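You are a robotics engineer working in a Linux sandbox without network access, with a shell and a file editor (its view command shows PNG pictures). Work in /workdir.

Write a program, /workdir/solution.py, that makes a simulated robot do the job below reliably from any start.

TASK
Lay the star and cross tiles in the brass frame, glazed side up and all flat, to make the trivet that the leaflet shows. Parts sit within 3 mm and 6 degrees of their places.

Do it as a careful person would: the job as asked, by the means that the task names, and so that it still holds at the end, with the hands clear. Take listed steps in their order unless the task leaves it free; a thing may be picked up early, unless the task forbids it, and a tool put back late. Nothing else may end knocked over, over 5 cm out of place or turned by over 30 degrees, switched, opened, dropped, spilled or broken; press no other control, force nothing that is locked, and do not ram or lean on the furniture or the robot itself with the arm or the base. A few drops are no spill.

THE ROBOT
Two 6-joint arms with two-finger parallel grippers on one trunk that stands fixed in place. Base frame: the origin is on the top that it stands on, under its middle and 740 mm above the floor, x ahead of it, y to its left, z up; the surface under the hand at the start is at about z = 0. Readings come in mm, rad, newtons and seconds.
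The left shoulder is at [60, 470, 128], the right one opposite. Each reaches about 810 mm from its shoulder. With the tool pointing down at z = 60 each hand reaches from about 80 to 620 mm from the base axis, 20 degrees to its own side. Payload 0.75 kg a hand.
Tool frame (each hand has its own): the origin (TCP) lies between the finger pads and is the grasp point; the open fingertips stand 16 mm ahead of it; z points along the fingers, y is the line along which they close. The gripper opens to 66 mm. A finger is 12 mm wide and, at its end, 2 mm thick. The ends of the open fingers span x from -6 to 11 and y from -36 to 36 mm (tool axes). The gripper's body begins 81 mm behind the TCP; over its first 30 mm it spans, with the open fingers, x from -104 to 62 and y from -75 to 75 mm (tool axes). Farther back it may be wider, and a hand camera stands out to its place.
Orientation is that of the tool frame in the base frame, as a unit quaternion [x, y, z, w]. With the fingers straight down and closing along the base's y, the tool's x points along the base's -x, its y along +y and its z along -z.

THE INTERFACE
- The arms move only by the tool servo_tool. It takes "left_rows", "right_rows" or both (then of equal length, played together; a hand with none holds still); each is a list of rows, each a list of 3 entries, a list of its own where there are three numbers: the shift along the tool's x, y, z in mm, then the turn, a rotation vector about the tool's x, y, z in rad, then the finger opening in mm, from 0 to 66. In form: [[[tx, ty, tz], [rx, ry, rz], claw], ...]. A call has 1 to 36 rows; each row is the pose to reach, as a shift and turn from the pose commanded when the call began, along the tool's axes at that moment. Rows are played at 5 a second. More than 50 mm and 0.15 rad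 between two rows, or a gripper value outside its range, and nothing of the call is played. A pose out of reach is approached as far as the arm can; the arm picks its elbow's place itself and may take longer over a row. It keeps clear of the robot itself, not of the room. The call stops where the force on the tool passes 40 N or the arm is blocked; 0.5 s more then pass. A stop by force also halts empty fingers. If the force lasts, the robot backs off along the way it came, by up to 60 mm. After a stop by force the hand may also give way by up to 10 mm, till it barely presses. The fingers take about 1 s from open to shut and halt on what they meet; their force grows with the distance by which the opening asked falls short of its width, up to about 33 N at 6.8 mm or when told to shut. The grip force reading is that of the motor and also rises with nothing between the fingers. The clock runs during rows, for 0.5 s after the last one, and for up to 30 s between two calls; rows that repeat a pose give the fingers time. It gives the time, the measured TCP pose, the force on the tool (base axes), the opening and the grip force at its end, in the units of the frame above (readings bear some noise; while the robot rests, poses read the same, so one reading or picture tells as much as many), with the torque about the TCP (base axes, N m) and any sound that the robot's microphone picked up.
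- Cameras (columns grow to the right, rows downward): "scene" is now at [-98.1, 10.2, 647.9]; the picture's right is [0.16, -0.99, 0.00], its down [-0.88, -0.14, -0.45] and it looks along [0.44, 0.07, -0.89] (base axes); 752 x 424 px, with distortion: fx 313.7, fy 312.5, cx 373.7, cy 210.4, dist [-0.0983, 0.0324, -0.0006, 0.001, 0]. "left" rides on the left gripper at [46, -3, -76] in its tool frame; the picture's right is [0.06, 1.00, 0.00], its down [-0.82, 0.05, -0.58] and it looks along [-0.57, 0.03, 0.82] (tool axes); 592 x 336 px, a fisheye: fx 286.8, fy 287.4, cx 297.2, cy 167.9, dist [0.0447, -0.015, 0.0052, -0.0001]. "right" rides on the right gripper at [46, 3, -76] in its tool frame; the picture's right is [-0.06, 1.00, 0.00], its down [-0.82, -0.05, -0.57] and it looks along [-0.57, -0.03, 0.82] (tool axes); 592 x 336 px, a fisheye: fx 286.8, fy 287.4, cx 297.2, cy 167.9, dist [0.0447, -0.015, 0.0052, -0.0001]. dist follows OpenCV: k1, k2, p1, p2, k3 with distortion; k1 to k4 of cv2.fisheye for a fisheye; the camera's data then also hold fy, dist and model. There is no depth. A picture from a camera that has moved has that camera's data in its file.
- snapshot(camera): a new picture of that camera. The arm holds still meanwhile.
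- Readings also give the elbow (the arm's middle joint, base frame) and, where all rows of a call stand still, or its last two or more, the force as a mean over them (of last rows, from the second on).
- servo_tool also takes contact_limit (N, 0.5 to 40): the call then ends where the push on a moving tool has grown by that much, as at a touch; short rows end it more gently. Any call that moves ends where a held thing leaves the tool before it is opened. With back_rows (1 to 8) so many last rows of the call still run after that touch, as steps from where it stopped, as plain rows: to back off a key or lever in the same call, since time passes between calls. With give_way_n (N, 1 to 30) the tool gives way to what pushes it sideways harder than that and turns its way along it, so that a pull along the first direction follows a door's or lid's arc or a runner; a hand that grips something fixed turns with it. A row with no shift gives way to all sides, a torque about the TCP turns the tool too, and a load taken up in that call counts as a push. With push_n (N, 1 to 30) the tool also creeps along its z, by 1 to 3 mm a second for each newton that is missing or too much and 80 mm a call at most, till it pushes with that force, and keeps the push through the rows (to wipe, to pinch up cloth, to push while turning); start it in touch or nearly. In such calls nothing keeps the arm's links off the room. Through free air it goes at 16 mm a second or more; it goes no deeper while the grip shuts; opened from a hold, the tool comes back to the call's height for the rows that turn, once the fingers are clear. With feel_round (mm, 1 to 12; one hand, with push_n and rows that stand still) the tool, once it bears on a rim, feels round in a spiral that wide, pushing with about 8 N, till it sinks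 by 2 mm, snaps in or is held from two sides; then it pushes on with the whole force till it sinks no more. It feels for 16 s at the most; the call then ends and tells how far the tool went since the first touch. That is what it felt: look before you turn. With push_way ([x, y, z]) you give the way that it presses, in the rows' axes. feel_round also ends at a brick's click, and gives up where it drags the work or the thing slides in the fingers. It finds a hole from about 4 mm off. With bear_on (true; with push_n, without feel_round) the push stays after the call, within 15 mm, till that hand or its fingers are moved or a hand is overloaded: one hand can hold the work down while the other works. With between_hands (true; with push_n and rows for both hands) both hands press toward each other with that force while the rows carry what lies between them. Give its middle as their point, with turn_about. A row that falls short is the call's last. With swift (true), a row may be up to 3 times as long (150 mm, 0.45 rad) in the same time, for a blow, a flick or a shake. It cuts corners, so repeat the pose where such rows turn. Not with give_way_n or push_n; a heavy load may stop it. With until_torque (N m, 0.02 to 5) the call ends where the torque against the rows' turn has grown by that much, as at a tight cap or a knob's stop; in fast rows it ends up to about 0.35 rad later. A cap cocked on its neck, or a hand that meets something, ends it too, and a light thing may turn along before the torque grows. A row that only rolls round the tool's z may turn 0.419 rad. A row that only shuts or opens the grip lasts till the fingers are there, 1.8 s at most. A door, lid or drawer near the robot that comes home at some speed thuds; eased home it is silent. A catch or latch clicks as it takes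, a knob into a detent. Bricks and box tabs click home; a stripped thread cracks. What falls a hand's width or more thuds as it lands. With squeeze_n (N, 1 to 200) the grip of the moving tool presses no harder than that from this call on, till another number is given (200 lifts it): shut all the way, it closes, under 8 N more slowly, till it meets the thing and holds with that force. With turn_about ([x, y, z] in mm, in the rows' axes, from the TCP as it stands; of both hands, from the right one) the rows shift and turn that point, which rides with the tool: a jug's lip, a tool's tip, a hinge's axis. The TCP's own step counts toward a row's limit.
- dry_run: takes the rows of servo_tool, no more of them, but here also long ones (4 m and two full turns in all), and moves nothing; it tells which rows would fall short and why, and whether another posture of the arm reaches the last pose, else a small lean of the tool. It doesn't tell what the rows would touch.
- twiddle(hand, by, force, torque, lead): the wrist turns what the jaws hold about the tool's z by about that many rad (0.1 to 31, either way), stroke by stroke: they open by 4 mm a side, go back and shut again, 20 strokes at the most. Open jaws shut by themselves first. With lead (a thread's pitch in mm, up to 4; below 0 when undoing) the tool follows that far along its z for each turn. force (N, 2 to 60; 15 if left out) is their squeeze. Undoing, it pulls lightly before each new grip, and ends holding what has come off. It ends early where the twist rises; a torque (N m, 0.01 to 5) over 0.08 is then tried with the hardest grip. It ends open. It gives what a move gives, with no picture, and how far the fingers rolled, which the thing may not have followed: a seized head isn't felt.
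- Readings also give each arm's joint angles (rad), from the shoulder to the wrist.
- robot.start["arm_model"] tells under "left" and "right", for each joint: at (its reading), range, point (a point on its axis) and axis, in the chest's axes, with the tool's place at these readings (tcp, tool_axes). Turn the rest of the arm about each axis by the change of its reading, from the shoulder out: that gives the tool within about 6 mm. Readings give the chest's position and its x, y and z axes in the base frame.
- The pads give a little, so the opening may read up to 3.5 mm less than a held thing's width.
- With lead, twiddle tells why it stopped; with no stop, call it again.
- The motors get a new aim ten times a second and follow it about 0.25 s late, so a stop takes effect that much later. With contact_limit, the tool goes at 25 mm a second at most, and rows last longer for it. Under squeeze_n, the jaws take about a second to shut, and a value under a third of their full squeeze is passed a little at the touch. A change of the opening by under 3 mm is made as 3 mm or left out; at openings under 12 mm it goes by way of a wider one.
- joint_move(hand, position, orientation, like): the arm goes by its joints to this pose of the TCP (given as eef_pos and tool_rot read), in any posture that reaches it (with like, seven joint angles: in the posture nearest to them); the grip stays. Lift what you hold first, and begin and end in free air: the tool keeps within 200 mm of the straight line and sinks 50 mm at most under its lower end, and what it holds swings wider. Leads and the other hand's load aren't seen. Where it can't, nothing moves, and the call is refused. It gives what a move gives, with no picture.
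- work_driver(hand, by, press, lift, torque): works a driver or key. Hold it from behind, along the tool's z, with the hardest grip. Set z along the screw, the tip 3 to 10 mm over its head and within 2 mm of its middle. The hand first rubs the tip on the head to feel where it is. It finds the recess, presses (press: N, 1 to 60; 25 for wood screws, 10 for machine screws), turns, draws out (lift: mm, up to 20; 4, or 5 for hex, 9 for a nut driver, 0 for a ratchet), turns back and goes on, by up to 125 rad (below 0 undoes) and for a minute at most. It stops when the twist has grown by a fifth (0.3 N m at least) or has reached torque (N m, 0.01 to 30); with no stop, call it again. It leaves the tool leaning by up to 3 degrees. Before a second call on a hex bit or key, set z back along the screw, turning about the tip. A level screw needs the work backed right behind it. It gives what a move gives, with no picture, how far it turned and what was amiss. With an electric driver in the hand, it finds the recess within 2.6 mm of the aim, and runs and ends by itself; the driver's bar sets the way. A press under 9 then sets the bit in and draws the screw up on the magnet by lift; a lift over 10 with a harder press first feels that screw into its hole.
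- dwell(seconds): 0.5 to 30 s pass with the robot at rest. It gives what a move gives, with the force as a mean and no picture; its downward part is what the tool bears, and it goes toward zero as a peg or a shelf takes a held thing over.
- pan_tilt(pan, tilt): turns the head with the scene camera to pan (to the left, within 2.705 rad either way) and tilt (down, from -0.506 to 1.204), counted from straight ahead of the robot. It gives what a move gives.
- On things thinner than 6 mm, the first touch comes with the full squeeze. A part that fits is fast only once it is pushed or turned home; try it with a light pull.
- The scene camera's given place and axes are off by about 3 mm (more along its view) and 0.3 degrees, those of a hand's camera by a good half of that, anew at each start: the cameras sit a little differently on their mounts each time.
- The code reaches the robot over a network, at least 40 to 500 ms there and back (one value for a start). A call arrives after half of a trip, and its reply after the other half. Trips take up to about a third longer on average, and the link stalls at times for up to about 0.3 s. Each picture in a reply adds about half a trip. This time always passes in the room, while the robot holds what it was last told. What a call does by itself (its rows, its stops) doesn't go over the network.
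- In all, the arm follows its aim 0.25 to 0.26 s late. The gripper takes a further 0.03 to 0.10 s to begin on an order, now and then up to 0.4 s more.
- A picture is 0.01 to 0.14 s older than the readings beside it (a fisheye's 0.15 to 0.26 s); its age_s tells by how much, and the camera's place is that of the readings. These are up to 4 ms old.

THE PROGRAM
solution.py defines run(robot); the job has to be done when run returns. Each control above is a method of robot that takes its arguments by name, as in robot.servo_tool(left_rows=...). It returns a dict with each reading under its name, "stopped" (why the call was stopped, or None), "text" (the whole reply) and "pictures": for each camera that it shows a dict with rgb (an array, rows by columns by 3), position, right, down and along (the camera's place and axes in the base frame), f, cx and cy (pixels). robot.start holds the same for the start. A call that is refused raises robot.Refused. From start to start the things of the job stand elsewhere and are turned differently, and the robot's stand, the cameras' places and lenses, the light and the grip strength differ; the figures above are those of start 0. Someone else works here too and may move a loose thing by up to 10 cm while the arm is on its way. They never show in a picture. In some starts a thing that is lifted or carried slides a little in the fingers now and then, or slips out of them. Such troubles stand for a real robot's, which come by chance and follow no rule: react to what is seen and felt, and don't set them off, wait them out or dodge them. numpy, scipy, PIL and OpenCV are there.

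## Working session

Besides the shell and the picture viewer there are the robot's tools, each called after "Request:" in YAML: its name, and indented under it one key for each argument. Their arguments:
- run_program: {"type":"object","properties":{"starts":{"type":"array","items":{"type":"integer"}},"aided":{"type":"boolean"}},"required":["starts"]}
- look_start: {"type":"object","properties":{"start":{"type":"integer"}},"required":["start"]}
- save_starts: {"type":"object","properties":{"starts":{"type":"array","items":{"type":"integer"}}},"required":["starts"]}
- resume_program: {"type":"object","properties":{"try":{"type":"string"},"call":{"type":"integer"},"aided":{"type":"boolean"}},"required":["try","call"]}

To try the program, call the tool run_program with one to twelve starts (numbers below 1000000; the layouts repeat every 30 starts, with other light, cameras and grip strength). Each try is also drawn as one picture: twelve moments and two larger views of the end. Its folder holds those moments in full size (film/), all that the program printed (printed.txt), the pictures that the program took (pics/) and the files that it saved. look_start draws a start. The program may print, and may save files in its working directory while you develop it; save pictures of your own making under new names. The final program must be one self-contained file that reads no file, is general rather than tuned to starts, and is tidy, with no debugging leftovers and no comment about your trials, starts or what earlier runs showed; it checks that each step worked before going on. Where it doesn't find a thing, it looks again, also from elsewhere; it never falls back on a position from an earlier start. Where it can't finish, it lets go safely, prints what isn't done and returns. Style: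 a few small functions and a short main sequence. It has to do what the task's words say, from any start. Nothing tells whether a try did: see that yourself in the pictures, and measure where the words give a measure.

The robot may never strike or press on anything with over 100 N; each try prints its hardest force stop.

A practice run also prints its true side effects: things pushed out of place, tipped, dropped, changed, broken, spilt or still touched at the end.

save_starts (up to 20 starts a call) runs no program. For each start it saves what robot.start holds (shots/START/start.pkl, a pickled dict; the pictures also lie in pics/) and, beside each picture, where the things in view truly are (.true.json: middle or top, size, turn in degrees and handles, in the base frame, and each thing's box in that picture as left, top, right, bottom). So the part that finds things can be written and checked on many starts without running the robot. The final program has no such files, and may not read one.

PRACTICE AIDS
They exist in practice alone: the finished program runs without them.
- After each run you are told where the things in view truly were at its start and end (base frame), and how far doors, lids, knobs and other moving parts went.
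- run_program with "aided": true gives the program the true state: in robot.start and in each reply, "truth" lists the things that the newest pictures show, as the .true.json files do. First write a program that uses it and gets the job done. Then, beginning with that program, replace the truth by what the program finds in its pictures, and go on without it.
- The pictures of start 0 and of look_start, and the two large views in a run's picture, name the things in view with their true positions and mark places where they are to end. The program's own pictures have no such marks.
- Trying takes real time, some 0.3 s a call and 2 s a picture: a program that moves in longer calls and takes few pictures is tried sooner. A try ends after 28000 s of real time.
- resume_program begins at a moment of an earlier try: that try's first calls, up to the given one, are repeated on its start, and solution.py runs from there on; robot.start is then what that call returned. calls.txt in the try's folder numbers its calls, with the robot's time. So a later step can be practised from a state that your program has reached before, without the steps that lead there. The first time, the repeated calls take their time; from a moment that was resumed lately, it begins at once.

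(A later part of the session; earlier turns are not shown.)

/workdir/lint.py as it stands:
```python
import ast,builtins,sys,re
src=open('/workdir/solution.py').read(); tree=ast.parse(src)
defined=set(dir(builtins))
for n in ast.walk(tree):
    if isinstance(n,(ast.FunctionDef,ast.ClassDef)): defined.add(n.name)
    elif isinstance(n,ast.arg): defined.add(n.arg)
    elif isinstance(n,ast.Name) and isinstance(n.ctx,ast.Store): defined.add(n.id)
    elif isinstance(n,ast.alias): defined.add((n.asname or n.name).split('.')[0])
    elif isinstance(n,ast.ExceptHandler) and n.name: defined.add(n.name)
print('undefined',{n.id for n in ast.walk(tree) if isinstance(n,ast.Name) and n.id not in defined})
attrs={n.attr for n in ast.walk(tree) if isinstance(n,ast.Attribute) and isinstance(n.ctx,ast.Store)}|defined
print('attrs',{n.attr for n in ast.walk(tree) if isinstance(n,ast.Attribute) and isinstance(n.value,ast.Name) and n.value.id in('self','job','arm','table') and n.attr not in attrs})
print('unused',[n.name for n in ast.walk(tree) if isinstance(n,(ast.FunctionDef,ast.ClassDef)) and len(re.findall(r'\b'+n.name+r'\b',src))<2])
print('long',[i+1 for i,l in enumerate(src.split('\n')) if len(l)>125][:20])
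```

View /workdir/v/a.png

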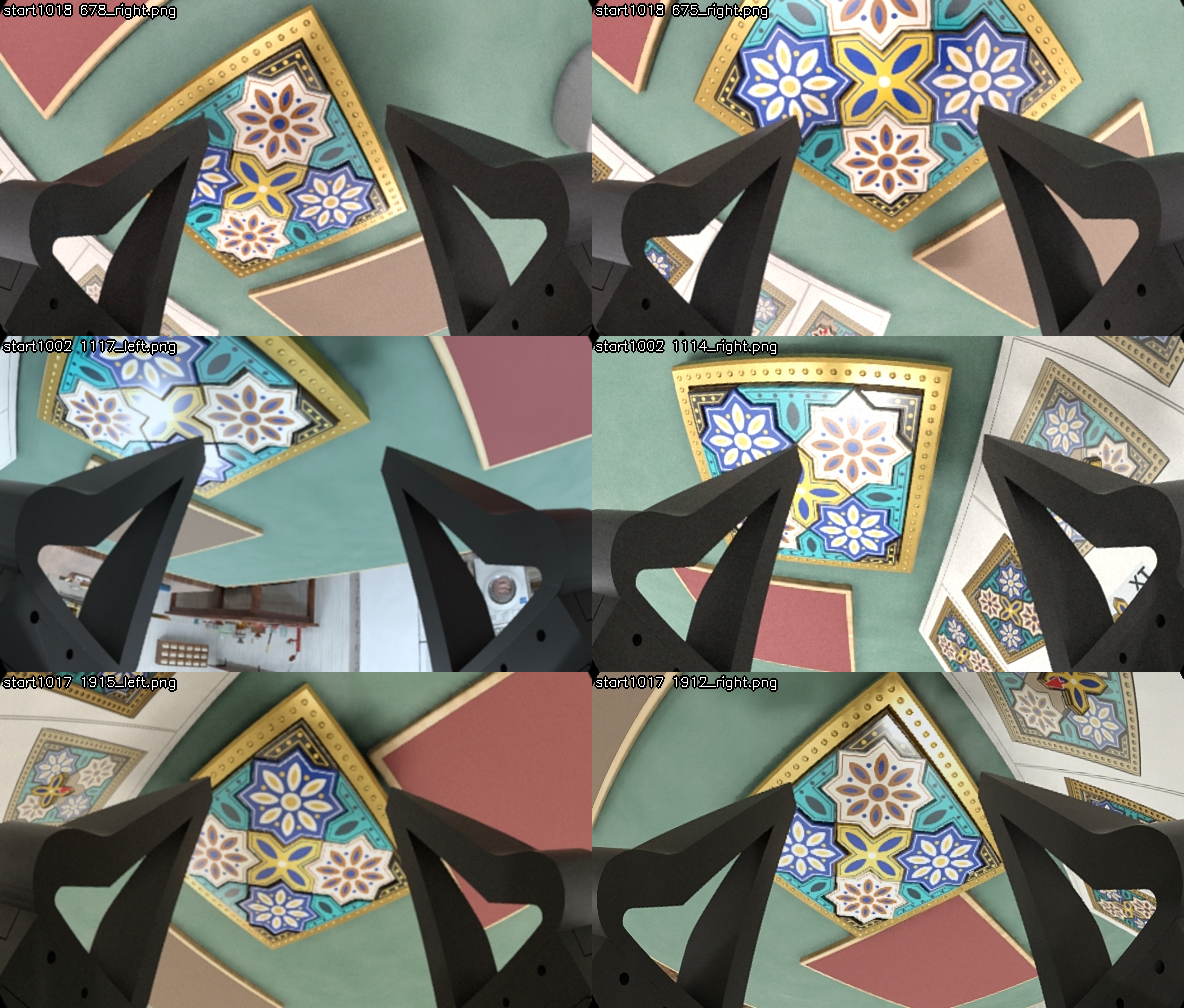

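```bash
cd /workdir && cmp solution.py final_033.py && python3 lint.py; grep -l "held thing left" runs/03[345]_start*/printed.txt | wc -l; grep -h "held thing left" runs/03[345]_start*/printed.txt | awk '{s+=$3} END{print s}'; grep -l "held thing left" runs/035_start*/printed.txt | wc -l; grep -L "The trivet is laid" runs/03[345]_start*/printed.txt | wc -l
```

```text
undefined set()
attrs set()
unused []
long []
8
14
4
0
```

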